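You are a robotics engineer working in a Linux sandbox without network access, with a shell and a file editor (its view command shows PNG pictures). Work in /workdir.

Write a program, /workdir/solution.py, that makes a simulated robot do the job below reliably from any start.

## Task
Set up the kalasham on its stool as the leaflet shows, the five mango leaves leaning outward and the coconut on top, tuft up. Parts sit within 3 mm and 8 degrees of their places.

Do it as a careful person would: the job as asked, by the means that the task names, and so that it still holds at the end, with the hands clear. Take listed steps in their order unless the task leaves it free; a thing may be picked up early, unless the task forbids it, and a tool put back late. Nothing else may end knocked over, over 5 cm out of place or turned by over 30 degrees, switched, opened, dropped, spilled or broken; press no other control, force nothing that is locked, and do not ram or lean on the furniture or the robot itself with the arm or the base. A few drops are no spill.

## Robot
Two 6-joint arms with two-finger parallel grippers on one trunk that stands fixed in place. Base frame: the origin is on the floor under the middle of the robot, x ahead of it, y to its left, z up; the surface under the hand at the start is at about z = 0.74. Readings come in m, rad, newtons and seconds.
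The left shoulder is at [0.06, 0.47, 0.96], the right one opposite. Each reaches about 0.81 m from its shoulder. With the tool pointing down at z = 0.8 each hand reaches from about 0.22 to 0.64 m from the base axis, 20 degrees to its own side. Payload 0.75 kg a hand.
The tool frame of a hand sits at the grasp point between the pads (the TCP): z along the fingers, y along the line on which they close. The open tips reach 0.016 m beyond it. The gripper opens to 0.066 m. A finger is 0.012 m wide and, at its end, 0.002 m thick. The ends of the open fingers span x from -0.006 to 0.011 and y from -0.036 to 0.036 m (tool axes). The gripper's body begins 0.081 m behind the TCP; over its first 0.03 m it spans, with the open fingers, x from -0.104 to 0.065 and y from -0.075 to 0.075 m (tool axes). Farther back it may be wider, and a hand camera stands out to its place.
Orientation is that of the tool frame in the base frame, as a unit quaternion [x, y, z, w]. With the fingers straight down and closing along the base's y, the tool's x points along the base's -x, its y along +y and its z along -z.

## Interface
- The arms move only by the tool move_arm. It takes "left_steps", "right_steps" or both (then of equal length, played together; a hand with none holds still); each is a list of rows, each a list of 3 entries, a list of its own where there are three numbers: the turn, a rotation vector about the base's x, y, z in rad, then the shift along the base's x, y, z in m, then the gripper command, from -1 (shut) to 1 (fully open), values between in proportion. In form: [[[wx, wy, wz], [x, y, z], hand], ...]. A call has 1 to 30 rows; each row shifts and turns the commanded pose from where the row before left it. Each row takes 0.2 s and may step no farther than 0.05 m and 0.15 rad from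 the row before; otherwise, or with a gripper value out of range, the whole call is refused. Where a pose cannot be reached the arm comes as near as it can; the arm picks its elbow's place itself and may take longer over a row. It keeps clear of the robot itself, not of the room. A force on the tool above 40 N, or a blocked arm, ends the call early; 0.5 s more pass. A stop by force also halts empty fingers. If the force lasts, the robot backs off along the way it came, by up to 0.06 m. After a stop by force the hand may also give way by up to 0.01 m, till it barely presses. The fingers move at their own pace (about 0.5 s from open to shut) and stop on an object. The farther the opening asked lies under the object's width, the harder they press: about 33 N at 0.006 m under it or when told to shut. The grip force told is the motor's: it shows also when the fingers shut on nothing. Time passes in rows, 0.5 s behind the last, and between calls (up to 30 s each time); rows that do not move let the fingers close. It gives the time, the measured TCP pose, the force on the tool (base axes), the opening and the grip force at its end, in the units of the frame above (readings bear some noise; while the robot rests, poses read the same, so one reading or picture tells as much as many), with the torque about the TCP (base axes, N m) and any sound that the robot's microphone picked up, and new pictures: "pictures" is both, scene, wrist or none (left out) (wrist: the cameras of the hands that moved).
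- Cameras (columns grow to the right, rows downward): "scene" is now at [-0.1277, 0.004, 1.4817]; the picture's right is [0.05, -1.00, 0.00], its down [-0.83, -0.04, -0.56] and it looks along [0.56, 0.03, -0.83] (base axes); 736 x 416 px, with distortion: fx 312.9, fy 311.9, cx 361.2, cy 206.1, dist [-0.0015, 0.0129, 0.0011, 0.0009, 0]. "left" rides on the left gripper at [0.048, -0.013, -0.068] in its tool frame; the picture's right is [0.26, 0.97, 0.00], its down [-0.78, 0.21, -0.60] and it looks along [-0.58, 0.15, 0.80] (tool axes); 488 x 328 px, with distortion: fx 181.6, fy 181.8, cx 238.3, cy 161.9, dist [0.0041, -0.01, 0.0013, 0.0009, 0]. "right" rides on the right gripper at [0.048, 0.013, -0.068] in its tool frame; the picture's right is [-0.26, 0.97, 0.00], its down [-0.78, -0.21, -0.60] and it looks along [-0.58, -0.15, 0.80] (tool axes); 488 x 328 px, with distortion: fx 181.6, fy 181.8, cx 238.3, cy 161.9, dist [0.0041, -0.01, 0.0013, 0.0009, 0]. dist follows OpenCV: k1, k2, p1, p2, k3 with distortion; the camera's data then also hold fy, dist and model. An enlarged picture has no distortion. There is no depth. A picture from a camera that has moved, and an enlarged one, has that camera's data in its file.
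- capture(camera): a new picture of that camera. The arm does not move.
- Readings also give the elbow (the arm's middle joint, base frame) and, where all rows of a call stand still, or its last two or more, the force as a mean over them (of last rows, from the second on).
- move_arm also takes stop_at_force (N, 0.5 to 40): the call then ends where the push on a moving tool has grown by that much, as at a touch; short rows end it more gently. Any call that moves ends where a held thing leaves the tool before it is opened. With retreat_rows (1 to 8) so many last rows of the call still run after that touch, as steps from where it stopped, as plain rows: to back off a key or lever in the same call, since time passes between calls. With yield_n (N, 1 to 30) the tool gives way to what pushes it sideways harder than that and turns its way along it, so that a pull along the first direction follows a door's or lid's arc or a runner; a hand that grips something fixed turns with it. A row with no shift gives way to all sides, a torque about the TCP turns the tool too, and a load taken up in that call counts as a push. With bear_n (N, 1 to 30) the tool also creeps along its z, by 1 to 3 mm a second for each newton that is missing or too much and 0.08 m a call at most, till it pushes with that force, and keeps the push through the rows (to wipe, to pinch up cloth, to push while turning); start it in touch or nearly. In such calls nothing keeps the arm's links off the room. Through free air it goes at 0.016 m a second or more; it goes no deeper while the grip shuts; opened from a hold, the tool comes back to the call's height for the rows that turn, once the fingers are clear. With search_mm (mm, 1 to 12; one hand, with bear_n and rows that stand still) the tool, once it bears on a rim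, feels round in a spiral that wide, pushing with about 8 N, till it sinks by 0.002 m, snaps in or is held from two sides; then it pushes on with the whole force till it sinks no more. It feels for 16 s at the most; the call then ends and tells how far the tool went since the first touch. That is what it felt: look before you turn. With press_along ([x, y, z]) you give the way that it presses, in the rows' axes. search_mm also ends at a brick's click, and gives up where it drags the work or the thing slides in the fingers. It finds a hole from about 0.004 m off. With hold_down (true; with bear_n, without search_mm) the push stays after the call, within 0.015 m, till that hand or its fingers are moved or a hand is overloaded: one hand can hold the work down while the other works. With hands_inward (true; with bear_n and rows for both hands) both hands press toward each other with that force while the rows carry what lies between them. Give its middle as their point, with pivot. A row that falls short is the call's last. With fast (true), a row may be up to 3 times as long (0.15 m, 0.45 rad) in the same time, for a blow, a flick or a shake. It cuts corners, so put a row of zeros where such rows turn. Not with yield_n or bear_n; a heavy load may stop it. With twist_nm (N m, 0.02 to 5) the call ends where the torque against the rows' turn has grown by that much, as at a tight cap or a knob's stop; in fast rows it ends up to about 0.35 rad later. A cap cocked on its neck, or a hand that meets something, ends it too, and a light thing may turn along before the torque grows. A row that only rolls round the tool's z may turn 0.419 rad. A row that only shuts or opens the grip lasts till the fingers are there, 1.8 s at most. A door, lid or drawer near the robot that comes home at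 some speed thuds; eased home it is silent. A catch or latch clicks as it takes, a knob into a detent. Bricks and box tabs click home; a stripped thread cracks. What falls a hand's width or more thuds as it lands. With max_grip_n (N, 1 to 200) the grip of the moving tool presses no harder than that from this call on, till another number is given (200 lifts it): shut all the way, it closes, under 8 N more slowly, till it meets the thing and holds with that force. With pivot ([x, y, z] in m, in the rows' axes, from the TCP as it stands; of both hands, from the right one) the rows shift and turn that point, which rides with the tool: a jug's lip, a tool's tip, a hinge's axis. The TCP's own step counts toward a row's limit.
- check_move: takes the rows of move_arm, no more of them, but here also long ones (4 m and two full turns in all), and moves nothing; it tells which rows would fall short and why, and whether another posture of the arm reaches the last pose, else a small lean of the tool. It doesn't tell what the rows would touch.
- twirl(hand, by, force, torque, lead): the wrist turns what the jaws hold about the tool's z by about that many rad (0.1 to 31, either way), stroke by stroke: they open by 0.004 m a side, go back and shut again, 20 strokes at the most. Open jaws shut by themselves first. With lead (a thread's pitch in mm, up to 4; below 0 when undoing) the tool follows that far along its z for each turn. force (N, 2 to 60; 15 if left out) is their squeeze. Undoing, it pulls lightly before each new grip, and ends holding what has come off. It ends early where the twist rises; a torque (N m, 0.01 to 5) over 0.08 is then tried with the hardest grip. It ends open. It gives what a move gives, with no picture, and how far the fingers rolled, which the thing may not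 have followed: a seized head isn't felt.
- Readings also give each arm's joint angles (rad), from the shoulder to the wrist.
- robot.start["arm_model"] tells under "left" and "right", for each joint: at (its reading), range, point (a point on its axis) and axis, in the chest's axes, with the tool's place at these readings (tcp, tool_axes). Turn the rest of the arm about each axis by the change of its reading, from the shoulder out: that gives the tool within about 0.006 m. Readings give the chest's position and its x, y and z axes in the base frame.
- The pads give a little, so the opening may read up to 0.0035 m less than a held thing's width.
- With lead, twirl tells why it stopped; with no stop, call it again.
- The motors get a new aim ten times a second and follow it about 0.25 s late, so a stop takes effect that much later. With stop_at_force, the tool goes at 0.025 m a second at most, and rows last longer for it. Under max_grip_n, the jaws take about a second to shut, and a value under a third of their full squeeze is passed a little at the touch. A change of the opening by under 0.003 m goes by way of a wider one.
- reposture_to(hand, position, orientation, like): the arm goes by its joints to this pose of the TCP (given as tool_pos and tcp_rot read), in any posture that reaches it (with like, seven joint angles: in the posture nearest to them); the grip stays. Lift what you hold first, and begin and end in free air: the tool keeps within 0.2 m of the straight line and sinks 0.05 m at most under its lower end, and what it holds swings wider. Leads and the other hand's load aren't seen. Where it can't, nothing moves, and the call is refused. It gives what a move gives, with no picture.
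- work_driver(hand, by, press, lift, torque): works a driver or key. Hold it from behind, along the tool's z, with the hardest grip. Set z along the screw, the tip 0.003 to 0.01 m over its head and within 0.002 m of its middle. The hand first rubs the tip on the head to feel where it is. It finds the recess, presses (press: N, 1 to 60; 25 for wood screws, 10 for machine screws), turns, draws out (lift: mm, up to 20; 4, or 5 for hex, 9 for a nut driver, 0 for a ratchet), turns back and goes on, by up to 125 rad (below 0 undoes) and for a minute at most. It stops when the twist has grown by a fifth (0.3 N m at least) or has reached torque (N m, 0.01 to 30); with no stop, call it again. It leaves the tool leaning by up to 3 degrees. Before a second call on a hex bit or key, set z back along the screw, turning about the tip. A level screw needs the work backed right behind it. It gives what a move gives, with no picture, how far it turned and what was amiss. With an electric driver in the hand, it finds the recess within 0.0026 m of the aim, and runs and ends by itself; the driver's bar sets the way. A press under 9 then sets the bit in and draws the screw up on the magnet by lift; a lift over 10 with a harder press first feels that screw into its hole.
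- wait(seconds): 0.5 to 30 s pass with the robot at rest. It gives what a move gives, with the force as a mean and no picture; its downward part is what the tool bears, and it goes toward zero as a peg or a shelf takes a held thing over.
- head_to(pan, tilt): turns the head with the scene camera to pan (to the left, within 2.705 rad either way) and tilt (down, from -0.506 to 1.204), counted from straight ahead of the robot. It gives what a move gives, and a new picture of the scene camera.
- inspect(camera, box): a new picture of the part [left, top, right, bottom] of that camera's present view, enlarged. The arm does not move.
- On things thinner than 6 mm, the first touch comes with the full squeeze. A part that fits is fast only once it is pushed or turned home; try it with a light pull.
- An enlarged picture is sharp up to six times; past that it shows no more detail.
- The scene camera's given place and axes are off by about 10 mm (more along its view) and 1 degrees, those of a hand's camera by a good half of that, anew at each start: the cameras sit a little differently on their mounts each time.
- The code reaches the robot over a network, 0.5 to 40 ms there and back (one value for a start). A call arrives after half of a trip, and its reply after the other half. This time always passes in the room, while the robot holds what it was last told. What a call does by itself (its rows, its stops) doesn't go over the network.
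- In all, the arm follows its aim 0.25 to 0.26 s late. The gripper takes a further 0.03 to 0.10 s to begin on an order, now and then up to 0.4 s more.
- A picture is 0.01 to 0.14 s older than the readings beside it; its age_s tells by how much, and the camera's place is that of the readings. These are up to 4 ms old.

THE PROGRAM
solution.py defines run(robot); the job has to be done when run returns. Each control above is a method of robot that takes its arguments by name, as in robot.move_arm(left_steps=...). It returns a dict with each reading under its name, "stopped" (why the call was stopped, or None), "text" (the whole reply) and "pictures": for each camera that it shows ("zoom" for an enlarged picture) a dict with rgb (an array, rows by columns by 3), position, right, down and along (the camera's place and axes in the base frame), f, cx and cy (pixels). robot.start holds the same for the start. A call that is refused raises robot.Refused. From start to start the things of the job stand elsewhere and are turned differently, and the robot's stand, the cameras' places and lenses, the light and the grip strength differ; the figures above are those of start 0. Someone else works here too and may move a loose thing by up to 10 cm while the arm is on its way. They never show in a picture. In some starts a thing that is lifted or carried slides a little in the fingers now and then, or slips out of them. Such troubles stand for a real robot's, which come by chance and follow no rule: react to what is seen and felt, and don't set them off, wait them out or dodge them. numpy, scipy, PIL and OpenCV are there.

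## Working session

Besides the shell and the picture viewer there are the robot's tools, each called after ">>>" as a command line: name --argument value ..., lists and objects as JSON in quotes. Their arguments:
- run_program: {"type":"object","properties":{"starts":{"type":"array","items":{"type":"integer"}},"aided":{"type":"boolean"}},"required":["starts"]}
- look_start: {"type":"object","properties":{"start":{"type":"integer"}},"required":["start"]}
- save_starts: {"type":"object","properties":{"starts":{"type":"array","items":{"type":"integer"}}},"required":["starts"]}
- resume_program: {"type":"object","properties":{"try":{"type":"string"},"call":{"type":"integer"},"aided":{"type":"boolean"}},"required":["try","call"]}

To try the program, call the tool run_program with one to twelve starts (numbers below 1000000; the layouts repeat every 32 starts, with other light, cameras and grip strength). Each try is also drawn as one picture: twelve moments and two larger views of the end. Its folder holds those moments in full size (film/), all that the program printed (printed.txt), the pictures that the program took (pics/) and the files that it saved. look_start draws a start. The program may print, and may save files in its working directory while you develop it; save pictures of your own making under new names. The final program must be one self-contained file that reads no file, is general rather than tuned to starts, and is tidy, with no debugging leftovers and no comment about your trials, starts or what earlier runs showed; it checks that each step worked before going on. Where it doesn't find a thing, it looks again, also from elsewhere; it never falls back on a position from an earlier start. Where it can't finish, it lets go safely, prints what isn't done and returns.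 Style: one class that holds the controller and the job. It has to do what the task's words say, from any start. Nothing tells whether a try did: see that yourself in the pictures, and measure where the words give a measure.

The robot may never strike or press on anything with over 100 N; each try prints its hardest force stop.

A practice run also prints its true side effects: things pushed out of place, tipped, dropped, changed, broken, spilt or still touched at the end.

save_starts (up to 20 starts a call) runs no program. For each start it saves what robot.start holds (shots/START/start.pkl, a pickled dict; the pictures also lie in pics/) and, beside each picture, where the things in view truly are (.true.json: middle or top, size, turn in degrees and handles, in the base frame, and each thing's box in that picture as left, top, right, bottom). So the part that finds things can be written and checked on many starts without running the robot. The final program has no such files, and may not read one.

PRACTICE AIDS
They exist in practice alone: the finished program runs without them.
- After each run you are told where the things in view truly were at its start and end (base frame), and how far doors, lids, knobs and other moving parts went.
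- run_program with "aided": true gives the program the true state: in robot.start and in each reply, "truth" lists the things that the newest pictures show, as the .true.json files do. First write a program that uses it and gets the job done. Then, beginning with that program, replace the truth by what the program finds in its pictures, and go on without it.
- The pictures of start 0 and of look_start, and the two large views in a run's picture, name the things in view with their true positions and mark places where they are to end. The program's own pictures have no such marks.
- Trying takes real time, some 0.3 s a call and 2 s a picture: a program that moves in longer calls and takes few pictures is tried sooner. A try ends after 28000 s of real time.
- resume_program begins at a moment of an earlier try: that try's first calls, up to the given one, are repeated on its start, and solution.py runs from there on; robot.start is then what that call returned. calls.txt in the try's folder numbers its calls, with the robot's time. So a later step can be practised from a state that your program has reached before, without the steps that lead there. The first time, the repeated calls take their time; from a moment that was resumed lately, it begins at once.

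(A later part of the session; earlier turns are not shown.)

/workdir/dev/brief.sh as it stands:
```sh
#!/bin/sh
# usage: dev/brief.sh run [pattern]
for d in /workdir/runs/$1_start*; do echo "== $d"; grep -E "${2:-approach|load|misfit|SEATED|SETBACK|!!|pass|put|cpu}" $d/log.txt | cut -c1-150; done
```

>>> run_program --starts '[1012,1013,1014,1015,1016,1017,1018,1019,1020,1021,1022,1042]' --aided false

```text
start 1012: the program ran to its end; ended at 1338 s after 711 calls; force stops 0; side effects: none; picture: runs/044_start1012/film.png
truly, at the start (base frame, m): kalasham stool middle [0.538, 0.027, 0.764], turned -159.0 degrees; brass pot ring middle [0.318, 0.151, 0.757], turned -178.0 degrees; kalasham pot middle [0.595, 0.378, 0.793], turned -137.0 degrees; marigold ring middle [0.412, 0.286, 0.757], turned 146.0 degrees; brass leaf collar middle [0.389, -0.275, 0.765], turned 5.0 degrees; enamel mango leaf middle [0.364, -0.125, 0.746], turned -154.0 degrees; enamel mango leaf middle [0.41, -0.365, 0.751], turned -44.0 degrees; enamel mango leaf middle [0.533, -0.327, 0.751], turned -131.0 degrees; enamel mango leaf middle [0.64, -0.35, 0.747], turned -84.0 degrees; enamel mango leaf middle [0.553, -0.185, 0.751], turned 109.0 degrees; turmeric coconut middle [0.383, 0.03, 0.817], turned 96.0 degrees; red felt board middle [0.492, -0.058, 0.753], turned -91.0 degrees
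truly, at the end (base frame, m): kalasham stool middle [0.538, 0.027, 0.764], turned -159.0 degrees; brass pot ring middle [0.539, 0.027, 0.783], turned -50.0 degrees; kalasham pot middle [0.538, 0.026, 0.835], turned 115.0 degrees; marigold ring middle [0.537, 0.026, 0.859], turned -132.0 degrees; brass leaf collar middle [0.538, 0.025, 0.885], turned 167.0 degrees; enamel mango leaf middle [0.599, 0.077, 0.932], turned 41.0 degrees; enamel mango leaf middle [0.606, -0.016, 0.932], turned -31.0 degrees; enamel mango leaf middle [0.46, 0.019, 0.932], turned -175.0 degrees; enamel mango leaf middle [0.508, 0.098, 0.932], turned 113.0 degrees; enamel mango leaf middle [0.52, -0.052, 0.932], turned -103.0 degrees; turmeric coconut middle [0.539, 0.025, 0.95], turned 99.0 degrees
10 done

start 1013: the program ran to its end; ended at 968 s after 585 calls; force stops 0; side effects: none; picture: runs/044_start1013/film.png
truly, at the start (base frame, m): kalasham stool middle [0.355, 0.001, 0.764], turned -160.0 degrees; brass pot ring middle [0.301, 0.16, 0.76], turned -179.0 degrees; kalasham pot middle [0.522, 0.208, 0.798], turned 65.0 degrees; marigold ring middle [0.418, 0.375, 0.757], turned -36.0 degrees; brass leaf collar middle [0.35, -0.176, 0.765], turned -92.0 degrees; enamel mango leaf middle [0.509, -0.035, 0.751], turned 9.0 degrees; enamel mango leaf middle [0.472, -0.475, 0.741], turned -45.0 degrees; enamel mango leaf middle [0.497, 0.035, 0.751], turned -18.0 degrees; enamel mango leaf middle [0.511, -0.101, 0.751], turned 97.0 degrees; enamel mango leaf middle [0.387, -0.253, 0.751], turned 104.0 degrees; turmeric coconut middle [0.595, 0.5, 0.774], turned 45.0 degrees; red felt board middle [0.439, -0.003, 0.753], turned -92.0 degrees
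truly, at the end (base frame, m): kalasham stool middle [0.355, 0.001, 0.764], turned -160.0 degrees; brass pot ring middle [0.355, 0.0, 0.783], turned -73.0 degrees; kalasham pot middle [0.355, 0.0, 0.835], turned 53.0 degrees; marigold ring middle [0.354, -0.001, 0.859], turned 28.0 degrees; brass leaf collar middle [0.354, 0.0, 0.885], turned 165.0 degrees; enamel mango leaf middle [0.275, -0.004, 0.932], turned -177.0 degrees; enamel mango leaf middle [0.417, 0.049, 0.932], turned 39.0 degrees; enamel mango leaf middle [0.334, -0.077, 0.932], turned -105.0 degrees; enamel mango leaf middle [0.326, 0.073, 0.932], turned 111.0 degrees; enamel mango leaf middle [0.421, -0.044, 0.932], turned -33.0 degrees; turmeric coconut middle [0.354, -0.002, 0.95], turned 178.0 degrees
10 done

start 1014: the program ran to its end; ended at 974 s after 555 calls; force stops 0; side effects: none; picture: runs/044_start1014/film.png
truly, at the start (base frame, m): kalasham stool middle [0.38, -0.092, 0.764], turned 114.0 degrees; brass pot ring middle [0.618, -0.077, 0.76], turned 46.0 degrees; kalasham pot middle [0.605, 0.083, 0.798], turned 98.0 degrees; marigold ring middle [0.38, 0.283, 0.757], turned -113.0 degrees; brass leaf collar middle [0.389, -0.359, 0.765], turned 167.0 degrees; enamel mango leaf middle [0.545, -0.223, 0.751], turned 147.0 degrees; enamel mango leaf middle [0.588, -0.199, 0.751], turned -27.0 degrees; enamel mango leaf middle [0.575, -0.459, 0.746], turned 49.0 degrees; enamel mango leaf middle [0.436, -0.478, 0.751], turned -139.0 degrees; enamel mango leaf middle [0.545, -0.303, 0.762], turned 166.0 degrees; turmeric coconut middle [0.579, 0.281, 0.817], turned 14.0 degrees; red felt board middle [0.496, -0.092, 0.753], turned -91.0 degrees
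truly, at the end (base frame, m): kalasham stool middle [0.38, -0.092, 0.764], turned 114.0 degrees; brass pot ring middle [0.379, -0.093, 0.783], turned 147.0 degrees; kalasham pot middle [0.38, -0.093, 0.835], turned 78.0 degrees; marigold ring middle [0.379, -0.092, 0.859], turned -33.0 degrees; brass leaf collar middle [0.379, -0.093, 0.885], turned 96.0 degrees; enamel mango leaf middle [0.359, 0.055, 0.764], turned 169.0 degrees; enamel mango leaf middle [0.438, -0.04, 0.932], turned 42.0 degrees; enamel mango leaf middle [0.347, -0.021, 0.932], turned 114.0 degrees; enamel mango leaf middle [0.448, -0.133, 0.932], turned -30.0 degrees; enamel mango leaf middle [0.3, -0.101, 0.932], turned -174.0 degrees; turmeric coconut middle [0.579, 0.281, 0.817], turned 14.0 degrees; red felt board middle [0.496, -0.092, 0.753], turned -91.0 degrees
8 done

start 1015: the program ran to its end; ended at 1302 s after 713 calls; force stops 0; side effects: none; picture: runs/044_start1015/film.png
truly, at the start (base frame, m): kalasham stool middle [0.473, -0.053, 0.764], turned -165.0 degrees; brass pot ring middle [0.324, -0.01, 0.757], turned -170.0 degrees; kalasham pot middle [0.576, 0.12, 0.798], turned -90.0 degrees; marigold ring middle [0.416, 0.281, 0.757], turned 133.0 degrees; brass leaf collar middle [0.418, -0.229, 0.765], turned -90.0 degrees; enamel mango leaf middle [0.436, -0.338, 0.751], turned 159.0 degrees; enamel mango leaf middle [0.606, 0.024, 0.751], turned -139.0 degrees; enamel mango leaf middle [0.596, -0.214, 0.751], turned 46.0 degrees; enamel mango leaf middle [0.454, -0.436, 0.747], turned 152.0 degrees; enamel mango leaf middle [0.54, -0.5, 0.741], turned -174.0 degrees; turmeric coconut middle [0.621, 0.472, 0.773], turned -17.0 degrees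; red felt board middle [0.505, -0.054, 0.753], turned -90.0 degrees
truly, at the end (base frame, m): kalasham stool middle [0.473, -0.055, 0.764], turned -165.0 degrees; brass pot ring middle [0.472, -0.055, 0.783], turned 125.0 degrees; kalasham pot middle [0.471, -0.055, 0.835], turned -100.0 degrees; marigold ring middle [0.473, -0.056, 0.859], turned -162.0 degrees; brass leaf collar middle [0.472, -0.055, 0.885], turned 159.0 degrees; enamel mango leaf middle [0.452, 0.021, 0.932], turned 105.0 degrees; enamel mango leaf middle [0.443, -0.129, 0.932], turned -111.0 degrees; enamel mango leaf middle [0.393, -0.051, 0.932], turned 177.0 degrees; enamel mango leaf middle [0.533, -0.105, 0.932], turned -39.0 degrees; enamel mango leaf middle [0.539, -0.013, 0.932], turned 33.0 degrees; turmeric coconut middle [0.472, -0.054, 0.95], turned -79.0 degrees
10 done

start 1016: the program ran to its end; ended at 1268 s after 686 calls; force stops 0; side effects: none; picture: runs/044_start1016/film.png
truly, at the start (base frame, m): kalasham stool middle [0.479, -0.038, 0.764], turned -8.0 degrees; brass pot ring middle [0.618, -0.046, 0.76], turned -177.0 degrees; kalasham pot middle [0.576, 0.131, 0.798], turned -81.0 degrees; marigold ring middle [0.361, 0.303, 0.757], turned 51.0 degrees; brass leaf collar middle [0.423, -0.216, 0.765], turned -52.0 degrees; enamel mango leaf middle [0.474, -0.443, 0.747], turned -40.0 degrees; enamel mango leaf middle [0.574, -0.23, 0.751], turned -30.0 degrees; enamel mango leaf middle [0.568, -0.496, 0.741], turned -37.0 degrees; enamel mango leaf middle [0.613, -0.387, 0.747], turned 155.0 degrees; enamel mango leaf middle [0.392, -0.342, 0.751], turned -154.0 degrees; turmeric coconut middle [0.578, 0.33, 0.817], turned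 165.0 degrees; red felt board middle [0.492, -0.056, 0.753], turned -90.0 degrees
truly, at the end (base frame, m): kalasham stool middle [0.479, -0.038, 0.764], turned -8.0 degrees; brass pot ring middle [0.479, -0.039, 0.783], turned -136.0 degrees; kalasham pot middle [0.478, -0.04, 0.835], turned -103.0 degrees; marigold ring middle [0.477, -0.04, 0.859], turned 147.0 degrees; brass leaf collar middle [0.477, -0.041, 0.885], turned -133.0 degrees; enamel mango leaf middle [0.463, 0.037, 0.932], turned 101.0 degrees; enamel mango leaf middle [0.399, -0.031, 0.932], turned 173.0 degrees; enamel mango leaf middle [0.547, -0.003, 0.932], turned 29.0 degrees; enamel mango leaf middle [0.444, -0.112, 0.932], turned -115.0 degrees; enamel mango leaf middle [0.535, -0.095, 0.932], turned -43.0 degrees; turmeric coconut middle [0.478, -0.041, 0.95], turned 82.0 degrees
10 done

start 1017: the program ran to its end; ended at 1513 s after 845 calls; force stops 0; side effects: none; picture: runs/044_start1017/film.png
truly, at the start (base frame, m): kalasham stool middle [0.345, -0.005, 0.764], turned 85.0 degrees; brass pot ring middle [0.304, 0.155, 0.76], turned -122.0 degrees; kalasham pot middle [0.513, 0.106, 0.798], turned -1.0 degrees; marigold ring middle [0.318, 0.316, 0.757], turned 30.0 degrees; brass leaf collar middle [0.28, -0.165, 0.763], turned -97.0 degrees; enamel mango leaf middle [0.412, -0.163, 0.762], turned -129.0 degrees; enamel mango leaf middle [0.368, -0.368, 0.746], turned -70.0 degrees; enamel mango leaf middle [0.52, -0.025, 0.751], turned 170.0 degrees; enamel mango leaf middle [0.557, -0.303, 0.75], turned 6.0 degrees; enamel mango leaf middle [0.486, -0.398, 0.747], turned 82.0 degrees; turmeric coconut middle [0.735, 0.322, 0.774],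 turned 40.0 degrees; red felt board middle [0.45, -0.01, 0.753], turned -90.0 degrees
truly, at the end (base frame, m): kalasham stool middle [0.344, -0.004, 0.764], turned 85.0 degrees; brass pot ring middle [0.344, -0.004, 0.783], turned 8.0 degrees; kalasham pot middle [0.343, -0.005, 0.835], turned -36.0 degrees; marigold ring middle [0.344, -0.005, 0.859], turned 86.0 degrees; brass leaf collar middle [0.341, -0.005, 0.885], turned 159.0 degrees; enamel mango leaf middle [0.263, -0.001, 0.932], turned 177.0 degrees; enamel mango leaf middle [0.403, -0.055, 0.932], turned -39.0 degrees; enamel mango leaf middle [0.311, -0.078, 0.932], turned -111.0 degrees; enamel mango leaf middle [0.408, 0.038, 0.932], turned 33.0 degrees; enamel mango leaf middle [0.321, 0.071, 0.932], turned 105.0 degrees; turmeric coconut middle [0.342, -0.005, 0.95], turned -108.0 degrees
10 done

start 1018: the program ran to its end; ended at 1168 s after 641 calls; force stops 0; side effects: none; picture: runs/044_start1018/film.png
truly, at the start (base frame, m): kalasham stool middle [0.53, -0.06, 0.764], turned -90.0 degrees; brass pot ring middle [0.319, -0.119, 0.757], turned 157.0 degrees; kalasham pot middle [0.567, 0.143, 0.798], turned 98.0 degrees; marigold ring middle [0.393, 0.115, 0.757], turned -56.0 degrees; brass leaf collar middle [0.35, -0.251, 0.765], turned -118.0 degrees; enamel mango leaf middle [0.435, -0.38, 0.751], turned 29.0 degrees; enamel mango leaf middle [0.466, -0.501, 0.741], turned -154.0 degrees; enamel mango leaf middle [0.565, -0.489, 0.741], turned 160.0 degrees; enamel mango leaf middle [0.634, -0.362, 0.746], turned 134.0 degrees; enamel mango leaf middle [0.619, -0.396, 0.747], turned -160.0 degrees; turmeric coconut middle [0.545, 0.42, 0.773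], turned 11.0 degrees; red felt board middle [0.5, -0.06, 0.753], turned -90.0 degrees
truly, at the end (base frame, m): kalasham stool middle [0.53, -0.062, 0.764], turned -90.0 degrees; brass pot ring middle [0.53, -0.063, 0.783], turned 18.0 degrees; kalasham pot middle [0.529, -0.063, 0.835], turned 38.0 degrees; marigold ring middle [0.528, -0.063, 0.859], turned -144.0 degrees; brass leaf collar middle [0.529, -0.064, 0.885], turned 161.0 degrees; enamel mango leaf middle [0.506, 0.012, 0.932], turned 107.0 degrees; enamel mango leaf middle [0.594, -0.018, 0.932], turned 35.0 degrees; enamel mango leaf middle [0.592, -0.112, 0.932], turned -37.0 degrees; enamel mango leaf middle [0.506, -0.14, 0.932], turned -109.0 degrees; enamel mango leaf middle [0.45, -0.063, 0.932], turned 179.0 degrees; turmeric coconut middle [0.529, -0.064, 0.95], turned -139.0 degrees
10 done

start 1019: the program ran to its end; ended at 1466 s after 806 calls; force stops 0; side effects: none; picture: runs/044_start1019/film.png
truly, at the start (base frame, m): kalasham stool middle [0.467, -0.004, 0.764], turned 94.0 degrees; brass pot ring middle [0.403, 0.129, 0.76], turned -72.0 degrees; kalasham pot middle [0.52, 0.165, 0.798], turned -90.0 degrees; marigold ring middle [0.332, 0.352, 0.757], turned 18.0 degrees; brass leaf collar middle [0.292, 0.119, 0.765], turned -178.0 degrees; enamel mango leaf middle [0.318, 0.007, 0.748], turned 92.0 degrees; enamel mango leaf middle [0.332, -0.327, 0.751], turned -14.0 degrees; enamel mango leaf middle [0.607, -0.013, 0.747], turned -112.0 degrees; enamel mango leaf middle [0.302, -0.082, 0.747], turned -21.0 degrees; enamel mango leaf middle [0.539, -0.172, 0.751], turned -129.0 degrees; turmeric coconut middle [0.735, 0.271, 0.773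], turned 135.0 degrees; red felt board middle [0.45, -0.01, 0.753], turned -90.0 degrees
truly, at the end (base frame, m): kalasham stool middle [0.466, -0.003, 0.764], turned 94.0 degrees; brass pot ring middle [0.466, -0.003, 0.783], turned 143.0 degrees; kalasham pot middle [0.465, -0.004, 0.835], turned -84.0 degrees; marigold ring middle [0.464, -0.004, 0.859], turned 97.0 degrees; brass leaf collar middle [0.464, -0.004, 0.885], turned 166.0 degrees; enamel mango leaf middle [0.446, -0.081, 0.932], turned -104.0 degrees; enamel mango leaf middle [0.525, 0.047, 0.932], turned 40.0 degrees; enamel mango leaf middle [0.385, -0.01, 0.932], turned -176.0 degrees; enamel mango leaf middle [0.532, -0.046, 0.932], turned -32.0 degrees; enamel mango leaf middle [0.432, 0.068, 0.932], turned 112.0 degrees; turmeric coconut middle [0.464, -0.004, 0.95], turned 135.0 degrees
10 done

start 1020: the program ran to its end; ended at 1150 s after 627 calls; force stops 0; side effects: none; picture: runs/044_start1020/film.png
truly, at the start (base frame, m): kalasham stool middle [0.527, 0.007, 0.764], turned 80.0 degrees; brass pot ring middle [0.385, 0.082, 0.76], turned 104.0 degrees; kalasham pot middle [0.52, 0.165, 0.798], turned -90.0 degrees; marigold ring middle [0.31, 0.326, 0.757], turned 17.0 degrees; brass leaf collar middle [0.361, -0.074, 0.765], turned -11.0 degrees; enamel mango leaf middle [0.498, -0.146, 0.751], turned -172.0 degrees; enamel mango leaf middle [0.356, -0.272, 0.751], turned -1.0 degrees; enamel mango leaf middle [0.521, -0.454, 0.741], turned -111.0 degrees; enamel mango leaf middle [0.393, -0.382, 0.746], turned -46.0 degrees; enamel mango leaf middle [0.583, -0.329, 0.747], turned -114.0 degrees; turmeric coconut middle [0.476, 0.363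, 0.817], turned 138.0 degrees; red felt board middle [0.45, -0.01, 0.753], turned -90.0 degrees; kalasham leaflet middle [0.731, -0.025, 0.873], turned -92.0 degrees
truly, at the end (base frame, m): kalasham stool middle [0.527, 0.007, 0.764], turned 80.0 degrees; brass pot ring middle [0.526, 0.006, 0.783], turned 156.0 degrees; kalasham pot middle [0.526, 0.007, 0.835], turned -110.0 degrees; marigold ring middle [0.526, 0.007, 0.859], turned 83.0 degrees; brass leaf collar middle [0.526, 0.007, 0.885], turned 21.0 degrees; enamel mango leaf middle [0.592, -0.036, 0.932], turned -33.0 degrees; enamel mango leaf middle [0.446, 0.002, 0.932], turned -177.0 degrees; enamel mango leaf middle [0.587, 0.056, 0.932], turned 39.0 degrees; enamel mango leaf middle [0.505, -0.07, 0.932], turned -105.0 degrees; enamel mango leaf middle [0.497, 0.081, 0.932], turned 111.0 degrees; turmeric coconut middle [0.525, 0.007, 0.95], turned 117.0 degrees
10 done

start 1021: the program ran to its end; ended at 1326 s after 701 calls; force stops 0; side effects: none; picture: runs/044_start1021/film.png
truly, at the start (base frame, m): kalasham stool middle [0.533, -0.042, 0.764], turned -79.0 degrees; brass pot ring middle [0.308, 0.161, 0.76], turned 104.0 degrees; kalasham pot middle [0.559, 0.168, 0.798], turned -3.0 degrees; marigold ring middle [0.309, 0.335, 0.757], turned -101.0 degrees; brass leaf collar middle [0.315, -0.1, 0.765], turned 21.0 degrees; enamel mango leaf middle [0.353, -0.307, 0.751], turned -3.0 degrees; enamel mango leaf middle [0.447, -0.388, 0.747], turned -53.0 degrees; enamel mango leaf middle [0.566, -0.456, 0.741], turned -78.0 degrees; enamel mango leaf middle [0.575, -0.257, 0.747], turned -173.0 degrees; enamel mango leaf middle [0.503, -0.37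, 0.797], turned 0.0 degrees; turmeric coconut middle [0.603, 0.282, 0.817], turned -2.0 degrees; red felt board middle [0.45, -0.01, 0.753], turned -90.0 degrees
truly, at the end (base frame, m): kalasham stool middle [0.533, -0.043, 0.764], turned -79.0 degrees; brass pot ring middle [0.532, -0.044, 0.783], turned 97.0 degrees; kalasham pot middle [0.533, -0.043, 0.835], turned -23.0 degrees; marigold ring middle [0.533, -0.044, 0.859], turned 2.0 degrees; brass leaf collar middle [0.533, -0.044, 0.885], turned -63.0 degrees; enamel mango leaf middle [0.454, -0.032, 0.932], turned 171.0 degrees; enamel mango leaf middle [0.52, 0.034, 0.932], turned 99.0 degrees; enamel mango leaf middle [0.603, -0.008, 0.932], turned 27.0 degrees; enamel mango leaf middle [0.496, -0.114, 0.932], turned -117.0 degrees; enamel mango leaf middle [0.588, -0.1, 0.932], turned -45.0 degrees; turmeric coconut middle [0.532, -0.044, 0.95], turned -68.0 degrees
10 done

start 1022: the program ran to its end; ended at 1051 s after 602 calls; force stops 0; side effects: none; picture: runs/044_start1022/film.png
truly, at the start (base frame, m): kalasham stool middle [0.585, -0.02, 0.764], turned -88.0 degrees; brass pot ring middle [0.327, 0.16, 0.757], turned 58.0 degrees; kalasham pot middle [0.523, 0.149, 0.798], turned 1.0 degrees; marigold ring middle [0.365, 0.333, 0.757], turned -115.0 degrees; brass leaf collar middle [0.33, -0.132, 0.763], turned 91.0 degrees; enamel mango leaf middle [0.494, -0.426, 0.746], turned 140.0 degrees; enamel mango leaf middle [0.38, -0.251, 0.747], turned 36.0 degrees; enamel mango leaf middle [0.425, -0.042, 0.751], turned 66.0 degrees; enamel mango leaf middle [0.628, -0.294, 0.746], turned 31.0 degrees; enamel mango leaf middle [0.397, -0.307, 0.751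], turned 143.0 degrees; turmeric coconut middle [0.656, 0.365, 0.817], turned -63.0 degrees; red felt board middle [0.5, -0.01, 0.753], turned -90.0 degrees
truly, at the end (base frame, m): kalasham stool middle [0.585, -0.021, 0.764], turned -88.0 degrees; brass pot ring middle [0.585, -0.021, 0.783], turned 10.0 degrees; kalasham pot middle [0.584, -0.021, 0.835], turned -73.0 degrees; marigold ring middle [0.583, -0.022, 0.859], turned -10.0 degrees; brass leaf collar middle [0.584, -0.021, 0.885], turned 22.0 degrees; enamel mango leaf middle [0.644, 0.029, 0.932], turned 40.0 degrees; enamel mango leaf middle [0.554, 0.052, 0.932], turned 112.0 degrees; enamel mango leaf middle [0.505, -0.027, 0.932], turned -176.0 degrees; enamel mango leaf middle [0.564, -0.098, 0.932], turned -104.0 degrees; enamel mango leaf middle [0.65, -0.064, 0.932], turned -32.0 degrees; turmeric coconut middle [0.583, -0.021, 0.95], turned -137.0 degrees
10 done

start 1042: the program ran to its end; ended at 1288 s after 674 calls; force stops 1, the hardest at 40 N; side effects: none; picture: runs/044_start1042/film.png
truly, at the start (base frame, m): kalasham stool middle [0.566, -0.08, 0.764], turned 118.0 degrees; brass pot ring middle [0.322, 0.042, 0.757], turned -14.0 degrees; kalasham pot middle [0.57, 0.115, 0.798], turned -90.0 degrees; marigold ring middle [0.383, 0.301, 0.757], turned -143.0 degrees; brass leaf collar middle [0.344, -0.172, 0.765], turned 99.0 degrees; enamel mango leaf middle [0.652, -0.274, 0.747], turned 105.0 degrees; enamel mango leaf middle [0.59, -0.444, 0.746], turned 89.0 degrees; enamel mango leaf middle [0.372, -0.279, 0.746], turned 144.0 degrees; enamel mango leaf middle [0.461, -0.397, 0.751], turned 21.0 degrees; enamel mango leaf middle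 [0.626, -0.364, 0.751], turned -163.0 degrees; turmeric coconut middle [0.617, 0.321, 0.817], turned -1.0 degrees; red felt board middle [0.5, -0.06, 0.753], turned -90.0 degrees
truly, at the end (base frame, m): kalasham stool middle [0.565, -0.081, 0.764], turned 118.0 degrees; brass pot ring middle [0.565, -0.082, 0.783], turned -51.0 degrees; kalasham pot middle [0.565, -0.084, 0.835], turned -141.0 degrees; marigold ring middle [0.566, -0.085, 0.859], turned -56.0 degrees; brass leaf collar middle [0.566, -0.084, 0.885], turned 10.0 degrees; enamel mango leaf middle [0.549, -0.007, 0.932], turned 100.0 degrees; enamel mango leaf middle [0.636, -0.049, 0.932], turned 28.0 degrees; enamel mango leaf middle [0.487, -0.076, 0.932], turned 172.0 degrees; enamel mango leaf middle [0.622, -0.14, 0.932], turned -44.0 degrees; enamel mango leaf middle [0.531, -0.156, 0.932], turned -116.0 degrees; turmeric coconut middle [0.566, -0.084, 0.95], turned -146.0 degrees
10 done
```

```bash
cd /workdir && dev/brief.sh 044 "SETB|!!|put|CENTRE|PUSH|BARRED|SWIVEL|END" | cut -c1-150
```

```text
== /workdir/runs/044_start1012
 198  337s SETBACK Setback: the marigold does not sit well.
 213  382s CENTRE marigold
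 609 1121s SWIVEL coconut -75
 635 1180s put down right
 711 1338s END The kalasham is set up.
== /workdir/runs/044_start1013
 585  968s END The kalasham is set up.
== /workdir/runs/044_start1014
 247  394s SETBACK Setback: the fingers shut to 2 mm instead of 8.
 266  427s SETBACK Setback: the fingers shut to 2 mm instead of 8.
 543  938s SETBACK Setback: no clear way for the right arm.
 543  938s SETBACK Setback: no clear way for the right arm.
 543  938s SETBACK Setback: no clear way for the right arm.
 543  938s SETBACK Setback: no clear way for the right arm.
 543  938s SETBACK Setback: no clear way for the right arm.
 543  938s SETBACK Setback: no clear way for the right arm.
 543  938s SETBACK Setback: no clear way for the right arm.
 543  938s SETBACK Setback: no clear way for the right arm.
 543  938s SETBACK Setback: no clear way for the right arm.
 543  938s SETBACK Setback: no clear way for the right arm.
 543  938s SETBACK Setback: no clear way for the right arm.
 543  938s put down left
 555  974s END Not in place: leaf5, coconut.
== /workdir/runs/044_start1015
 187  309s SETBACK Setback: the marigold does not sit well.
!! call 215 stopped in row 6 (right hand): the held thing left the tool; the commanded pose is now the measured one []
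 215  372s SETBACK Setback: the right arm stopped: stopped in row 6 (right hand): the held thing left the tool; the commanded pose is now the measured
 713 1302s END The kalasham is set up.
== /workdir/runs/044_start1016
!! call 212 stopped in row 12 (right hand): the held thing left the tool; the commanded pose is now the measured one ['heard: thud']
 212  349s SETBACK Setback: the right arm stopped: stopped in row 12 (right hand): the held thing left the tool; the commanded pose is now the measure
 686 1268s END The kalasham is set up.
== /workdir/runs/044_start1017
 575 1035s SWIVEL coconut 135
 587 1072s SWIVEL coconut 45
 611 1126s put down left
 845 1513s END The kalasham is set up.
== /workdir/runs/044_start1018
 546  991s put down left
 641 1168s END The kalasham is set up.
== /workdir/runs/044_start1019
 604 1064s SETBACK Setback: no grasp of the leaf stays possible.
 689 1240s SWIVEL coconut 120
 703 1278s SWIVEL coconut 45
 806 1466s END The kalasham is set up.
== /workdir/runs/044_start1020
 627 1150s END The kalasham is set up.
== /workdir/runs/044_start1021
 171  277s SETBACK Setback: the marigold does not sit well.
 186  324s CENTRE marigold
 701 1326s END The kalasham is set up.
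== /workdir/runs/044_start1022
 602 1051s END The kalasham is set up.
== /workdir/runs/044_start1042
 520  919s SETBACK Setback: the leaf does not sit well.
 549 1000s put down left
 577 1073s put down left
!! call 578 stopped in row 4 (left hand): the force on the tool passed its limit at 40 N (the readings are from after the stop); the commanded pose is
 578 1079s SETBACK Setback: the left arm stopped: stopped in row 4 (left hand): the force on the tool passed its limit at 40 N (the readings are from 
 590 1112s put down left
 674 1288s END The kalasham is set up.
```

View /workdir/runs/044_start1014/film.png

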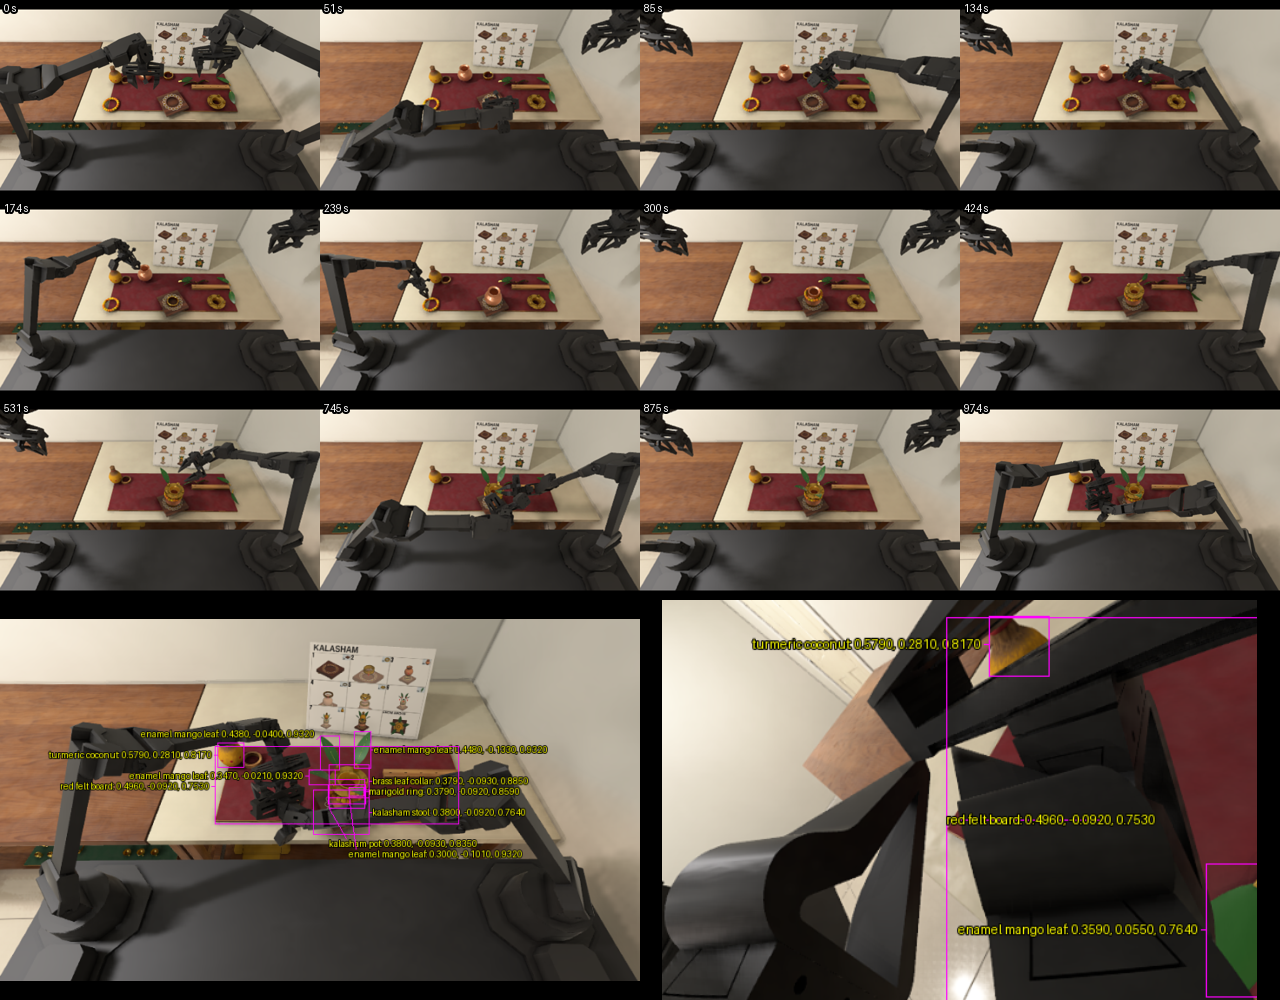

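```bash
cd /workdir; awk '$1>=505 && $1<=560' runs/044_start1014/log.txt | cut -c1-220 | head -120; ls runs/044_start1014/snap | tail -20
```

```text
 507  861s   fit leaf1 0.68 0.85/34 0.79/43 0.69/37 moved 0.4mm 1.0° 
 507  861s   fit collar 0.64 0.71/206 0.76/90 0.69/256 moved 0.2mm 0.2° 
 507  861s   misfit leaf1 [-0.8  1.   1.7] 1.3°
 509  864s   grip right miss [0.4 0.4 4. ] -> [0.4 0.3 3.8] w 42.6 F 0.1 lean 48
 513  866s   fit leaf1 0.64 0.91/53 0.54/72 0.79/44 moved 3.0mm 3.0° 
 513  866s   fit collar 0.59 0.59/277 0.71/120 0.67/252 moved 0.2mm 0.3° 
 513  866s   misfit leaf1 [-0.6  0.5  1.2] 3.2°
 513  866s SEATED leaf1 
 516  875s   fit stool 0.70 0.71/154 moved 0.0mm 0.0° 
 519  880s   see leaf right ['leaf5 0.76 ']
 519  880s approach right leaf5 w2 tip [10. -5. 41.] cost 1.3
 522  886s   fit leaf5 0.73 0.80/78 0.89/63 moved 2.6mm 0.3° 
 525  892s   settle x2 [-0.6  0.4 -0.2]
 527  896s   grip right miss [0.1 0.7 1.1] -> [1.7 0.7 1.9] w 1.7 F 26.9 lean 36
 530  898s   load leaf5 0.57 0.77/21 0.87/35 tries 1 shift [-1.1 -0.9  1.2] turn [-1.  3. -1.] w 1.7 
 530  898s pass right
 533  920s approach left leaf5 w2 tip [42.  0. 74.] cost 1.0
 536  924s   fit leaf5 0.82 0.88/49 0.95/24 moved 1.0mm 3.3° 
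 539  931s   settle x2 [ 0.8  0.9 -0.2]
 541  934s   grip left miss [-0.1  0.1 -0.6] -> [ 0.3 -0.1 -1.3] w 1.5 F 27.3 lean 22
 542  936s   grip right miss [1.6 1.4 3.3] -> [1.7 1.4 3.1] w 13.8 F 0.1 lean 74
 543  938s   no route right 229 None
 543  938s SETBACK Setback: no clear way for the right arm.
 543  938s   no route right 229 None
 543  938s SETBACK Setback: no clear way for the right arm.
 543  938s   no route right 229 None
 543  938s SETBACK Setback: no clear way for the right arm.
 543  938s   no route right 229 None
 543  938s SETBACK Setback: no clear way for the right arm.
 543  938s   no route right 229 None
 543  938s SETBACK Setback: no clear way for the right arm.
 543  938s   no route right 229 None
 543  938s SETBACK Setback: no clear way for the right arm.
 543  938s   no route right 229 None
 543  938s SETBACK Setback: no clear way for the right arm.
 543  938s   no route right 229 None
 543  938s SETBACK Setback: no clear way for the right arm.
 543  938s   no route right 229 None
 543  938s SETBACK Setback: no clear way for the right arm.
 543  938s   no route right 229 None
 543  938s SETBACK Setback: no clear way for the right arm.
 543  938s   no route right 229 None
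 543  938s SETBACK Setback: no clear way for the right arm.
 543  938s put down left
 551  967s   settle x6 [-5.4 -2.4 -2.1]
 554  972s   grip left miss [-0.5  0.4  0.9] -> [-1.3 -1.   1.4] w 10.7 F 0.1 lean 22
 555  974s   no route left 229 None
 555  974s   no route left 229 None
 555  974s   no route left 229 None
 555  974s   no route right 229 None
 555  974s   no route right 229 None
 555  974s   no route right 229 None
 555  974s END Not in place: leaf5, coconut.
 555  974s cpu 96.598346006
0460_measure.pkl
0465_measure.pkl
0474_advance.pkl
0474_measure.pkl
0477_measure.pkl
0480_see.pkl
0483_measure.pkl
0491_load.pkl
0493_advance.pkl
0499_measure.pkl
0503_measure.pkl
0507_measure.pkl
0513_advance.pkl
0513_measure.pkl
0516_measure.pkl
0519_see.pkl
0522_measure.pkl
0528_load.pkl
0530_advance.pkl
0536_measure.pkl
```

```bash
cd /workdir; cat src/n_route.py
```

```text
    # ------------------------------------------------------------ keeping clear

    def shape(self, name):
        return self.shapes[kind_of(name)]

    def holder(self, name):
        return next((hand for hand in HANDS if self.held[hand] and self.held[hand][0] == name), None)

    def where(self, name):
        """A thing's frame, also while it is held."""
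        hand = self.holder(name)
        return self.at[name] if hand is None else self.tool(hand) @ self.held[hand][1]

    def note(self, name, T):
        if kind_of(name) in ('ring', 'marigold') and T[2, 2] < 0:
            T = T @ frame(spin(0, np.pi))
        hand = self.holder(name)
        if hand is None:
            self.at[name] = T
        else:
            self.held[hand] = (name, inverse(self.tool(hand)) @ T)

    def middle(self, name):
        return carry(self.where(name), self.shape(name)['middle'])

    def solids(self, *but):
        """The things that stand or lie somewhere, with their frames."""
        return [(self.shape(name), T) for name, T in self.at.items() if name not in but]

    def limbs(self, hand, q=None, opening=None):
        """An arm's parts with their frames, the fingers first."""
        T, elbow = linkage(self.arm[hand], self.posture(hand) if q is None else q)
        wrist = carry(T, -WRIST_TO_TCP * UP)
        return [(make_fingers(self.width(hand) if opening is None else opening), T), (make_housing(), T),
                (make_limb(elbow, wrist), np.eye(4)), (make_limb(self.arm[hand]['shoulder'], elbow), np.eye(4))]

    def loads(self, *but):
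        """What the hands hold, with its frames."""
        names = [held[0] for held in self.held.values() if held and held[0] not in but]
        return [(self.shape(name), self.where(name)) for name in names]

    def obstacles(self, hand):
        return self.solids() + self.limbs(OTHER[hand]) + self.loads(*(self.held[hand] or ())[:1])

    def clearance(self, hand, q, things, opening=None, carried=None):
        """For each posture, the room that the arm has beyond what it should have."""
        T, elbow = linkage(self.arm[hand], q)
        if opening is None:
            opening = max(self.width(hand), self.opening[hand])
        forearm = np.linspace(elbow, carry(T, -WRIST_TO_TCP * UP), 7, axis=-2)
        free = np.minimum(gripper_room(T, opening, things), room(forearm, things, 0.08).min(-1) - 0.05)
        if carried is not None:
            load = carry(T @ carried[1], self.shape(carried[0])['sparse'])
            free = np.minimum(free, room(load, things).min(-1) - 4 * MM)
        return free

    def sway(self, hand, a, b, q):
        """How far postures tip the tool beyond what the change from posture a to b calls for."""
        a, b, q = (linkage(self.arm[hand], posture)[0][..., 2, :3] for posture in (a, b, q))
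        return (angle(q, a) + angle(q, b) - angle(a, b)) / 2

    def inland(self, T):
        """How far tool frames have their fingertips from the near edge of the table."""
        return carry(inverse(self.at['board']) @ T, FINGERTIP)[..., 0] - TABLE_EDGE

    def route(self, hand, goal, sway, margin):
        """Corners of a clear way to a posture, or None. On it the tool sways no more than so far and, if a margin
        is given, keeps that far from the table's edge."""
        arm, start, things = self.arm[hand], self.posture(hand), self.obstacles(hand)
        ends = np.array([start, goal])
        least = min(self.clearance(hand, ends, things, carried=self.held[hand]).min() - 2 * MM, 0)
        margin = margin and min(margin, self.inland(linkage(arm, ends)[0]).min() - 10 * MM)

        def clear(a, b):
            """Only near its ends may the way be as tight as they are."""
            q = np.linspace(a, b, int(travel(a, b) / 0.012) + 2)
            if margin and self.inland(linkage(arm, q)[0]).min() < margin:
                return False
            needed = np.minimum(least + 0.15 * np.minimum(travel(q, start), travel(q, goal)), 10 * MM)
            return self.sway(hand, start, goal, q).max() < sway and all(
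                (self.clearance(hand, q[part], things, carried=self.held[hand]) >= needed[part]).all()
                for part in (slice(1, None, 5), slice(None)))

        if clear(start, goal):
            return [goal]
        reached = ([[start]], [[goal]])
        for attempt in range(160):
            mine, theirs = reached[attempt % 2], reached[1 - attempt % 2]
            way = mine[self.random.integers(len(mine))] if attempt > 40 else mine[0]
            step = self.random.normal([0, -0.3, 0, 0, 0, 0], [0.12, 0.15, 0.25, 0.2, 0.25, 0.2])
            step += self.random.uniform(0, 0.3) * (rest_posture(hand) - way[-1])
            via = np.clip(way[-1] + step * self.random.uniform(0.4, 1 + attempt / 60), LOWEST + 0.2, HIGHEST - 0.1)
            if sway < np.pi:
                last, T = linkage(arm, [way[-1], via])[0]
                via = postures(arm, frame(spin(2, self.random.normal(0, 0.5)) @ last[:3, :3], T[:3, 3]))
            if slack(via) < 0.05 or via[2] < LOWEST[2] + 0.18 or not clear(way[-1], via):
                continue
            mine.append(way + [via])
            for rest in sorted(theirs, key=lambda other: travel(other[-1], via))[:3]:
                if clear(via, rest[-1]):
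                    corners = way + [via] + rest[::-1]
                    return (corners[::-1] if attempt % 2 else corners)[1:]
        return None

    def risk(self, hand, corners):
        """What a way costs a load that may slip: its length, and more where it is high or near the table's edge."""
        q = self.paced(hand, corners)
        T = linkage(self.arm[hand], q)[0]
        return np.sum(1 + 12 * np.maximum(T[:, 2, 3] - 0.9, 0) + 30 * np.maximum(MARGIN - self.inland(T), 0))

    def go(self, hand, goal, still=0):
        """Takes an arm to a posture, round whatever is in the way.

        As far as can be, a load stays low and well over the table, and a heavy one upright."""
        if travel(goal, self.wanted[hand]) < 1e-3 and not still:
            return
        limits = [(4, None)]
        if self.held[hand] and self.held[hand][0] in HEAVY:
            limits[:0] = [(14 * DEG, MARGIN), (28 * DEG, MARGIN / 2)]
        elif self.held[hand]:
            limits[:0] = [(4, MARGIN), (4, MARGIN / 2)]
        for sway, margin in limits:
            ways = [self.route(hand, goal, sway, margin) for _ in range(10 if self.held[hand] else 1)]
            if any(ways):
                corners = min(filter(None, ways), key=lambda way: self.risk(hand, way) if self.held[hand] else 0)
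                self.move(hand, corners, 0.7 if self.held[hand] else 1.0, still)
                return self.learn(hand, 0.5) if still else None
        raise Setback(f'no clear way for the {hand} arm')

    def rest(self, hand):
        """Takes an arm out of the way, without tipping what it holds."""
        if not self.held[hand]:
            return self.go(hand, rest_posture(hand))
        tool, spots = self.tool(hand), self.random.uniform((0.36, 0.2, 0.92), (0.54, 0.42, 1.05), (400, 3))
        R = spin(2, self.random.normal(0, 1, len(spots))) @ tool[:3, :3]
        q = postures(self.arm[hand], frame(R, spots * [1, SIDE[hand], 1]))
        q = q[slack(q) > 0.1]
        q = q[np.argsort(travel(q, self.wanted[hand]))[:40]]
        q = q[self.clearance(hand, q, self.obstacles(hand), carried=self.held[hand]) > 13 * MM]
        self.go(hand, q[0] if len(q) else rest_posture(hand), still=3)

    def viewpoints(self, hand, target, near, far, lowest, count=1500):
        """Postures within reach from which a hand's camera sees a point ahead of its fingers."""
        rise, distance = self.random.uniform(lowest, 85 * DEG, count), self.random.uniform(near, far, (count, 1))
        out = heading(self.random.uniform(0, 2 * np.pi, count)) * np.cos(rise)[:, None] + np.sin(rise)[:, None] * UP
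        R = axes(-out, self.random.standard_normal((count, 3))) @ spin(0, -self.random.uniform(12, 24, count) * DEG)
        q = postures(self.arm[hand], frame(R, target + out * distance) @ inverse(self.arm[hand]['mount']))
        return q[slack(q) > 0.08]
```

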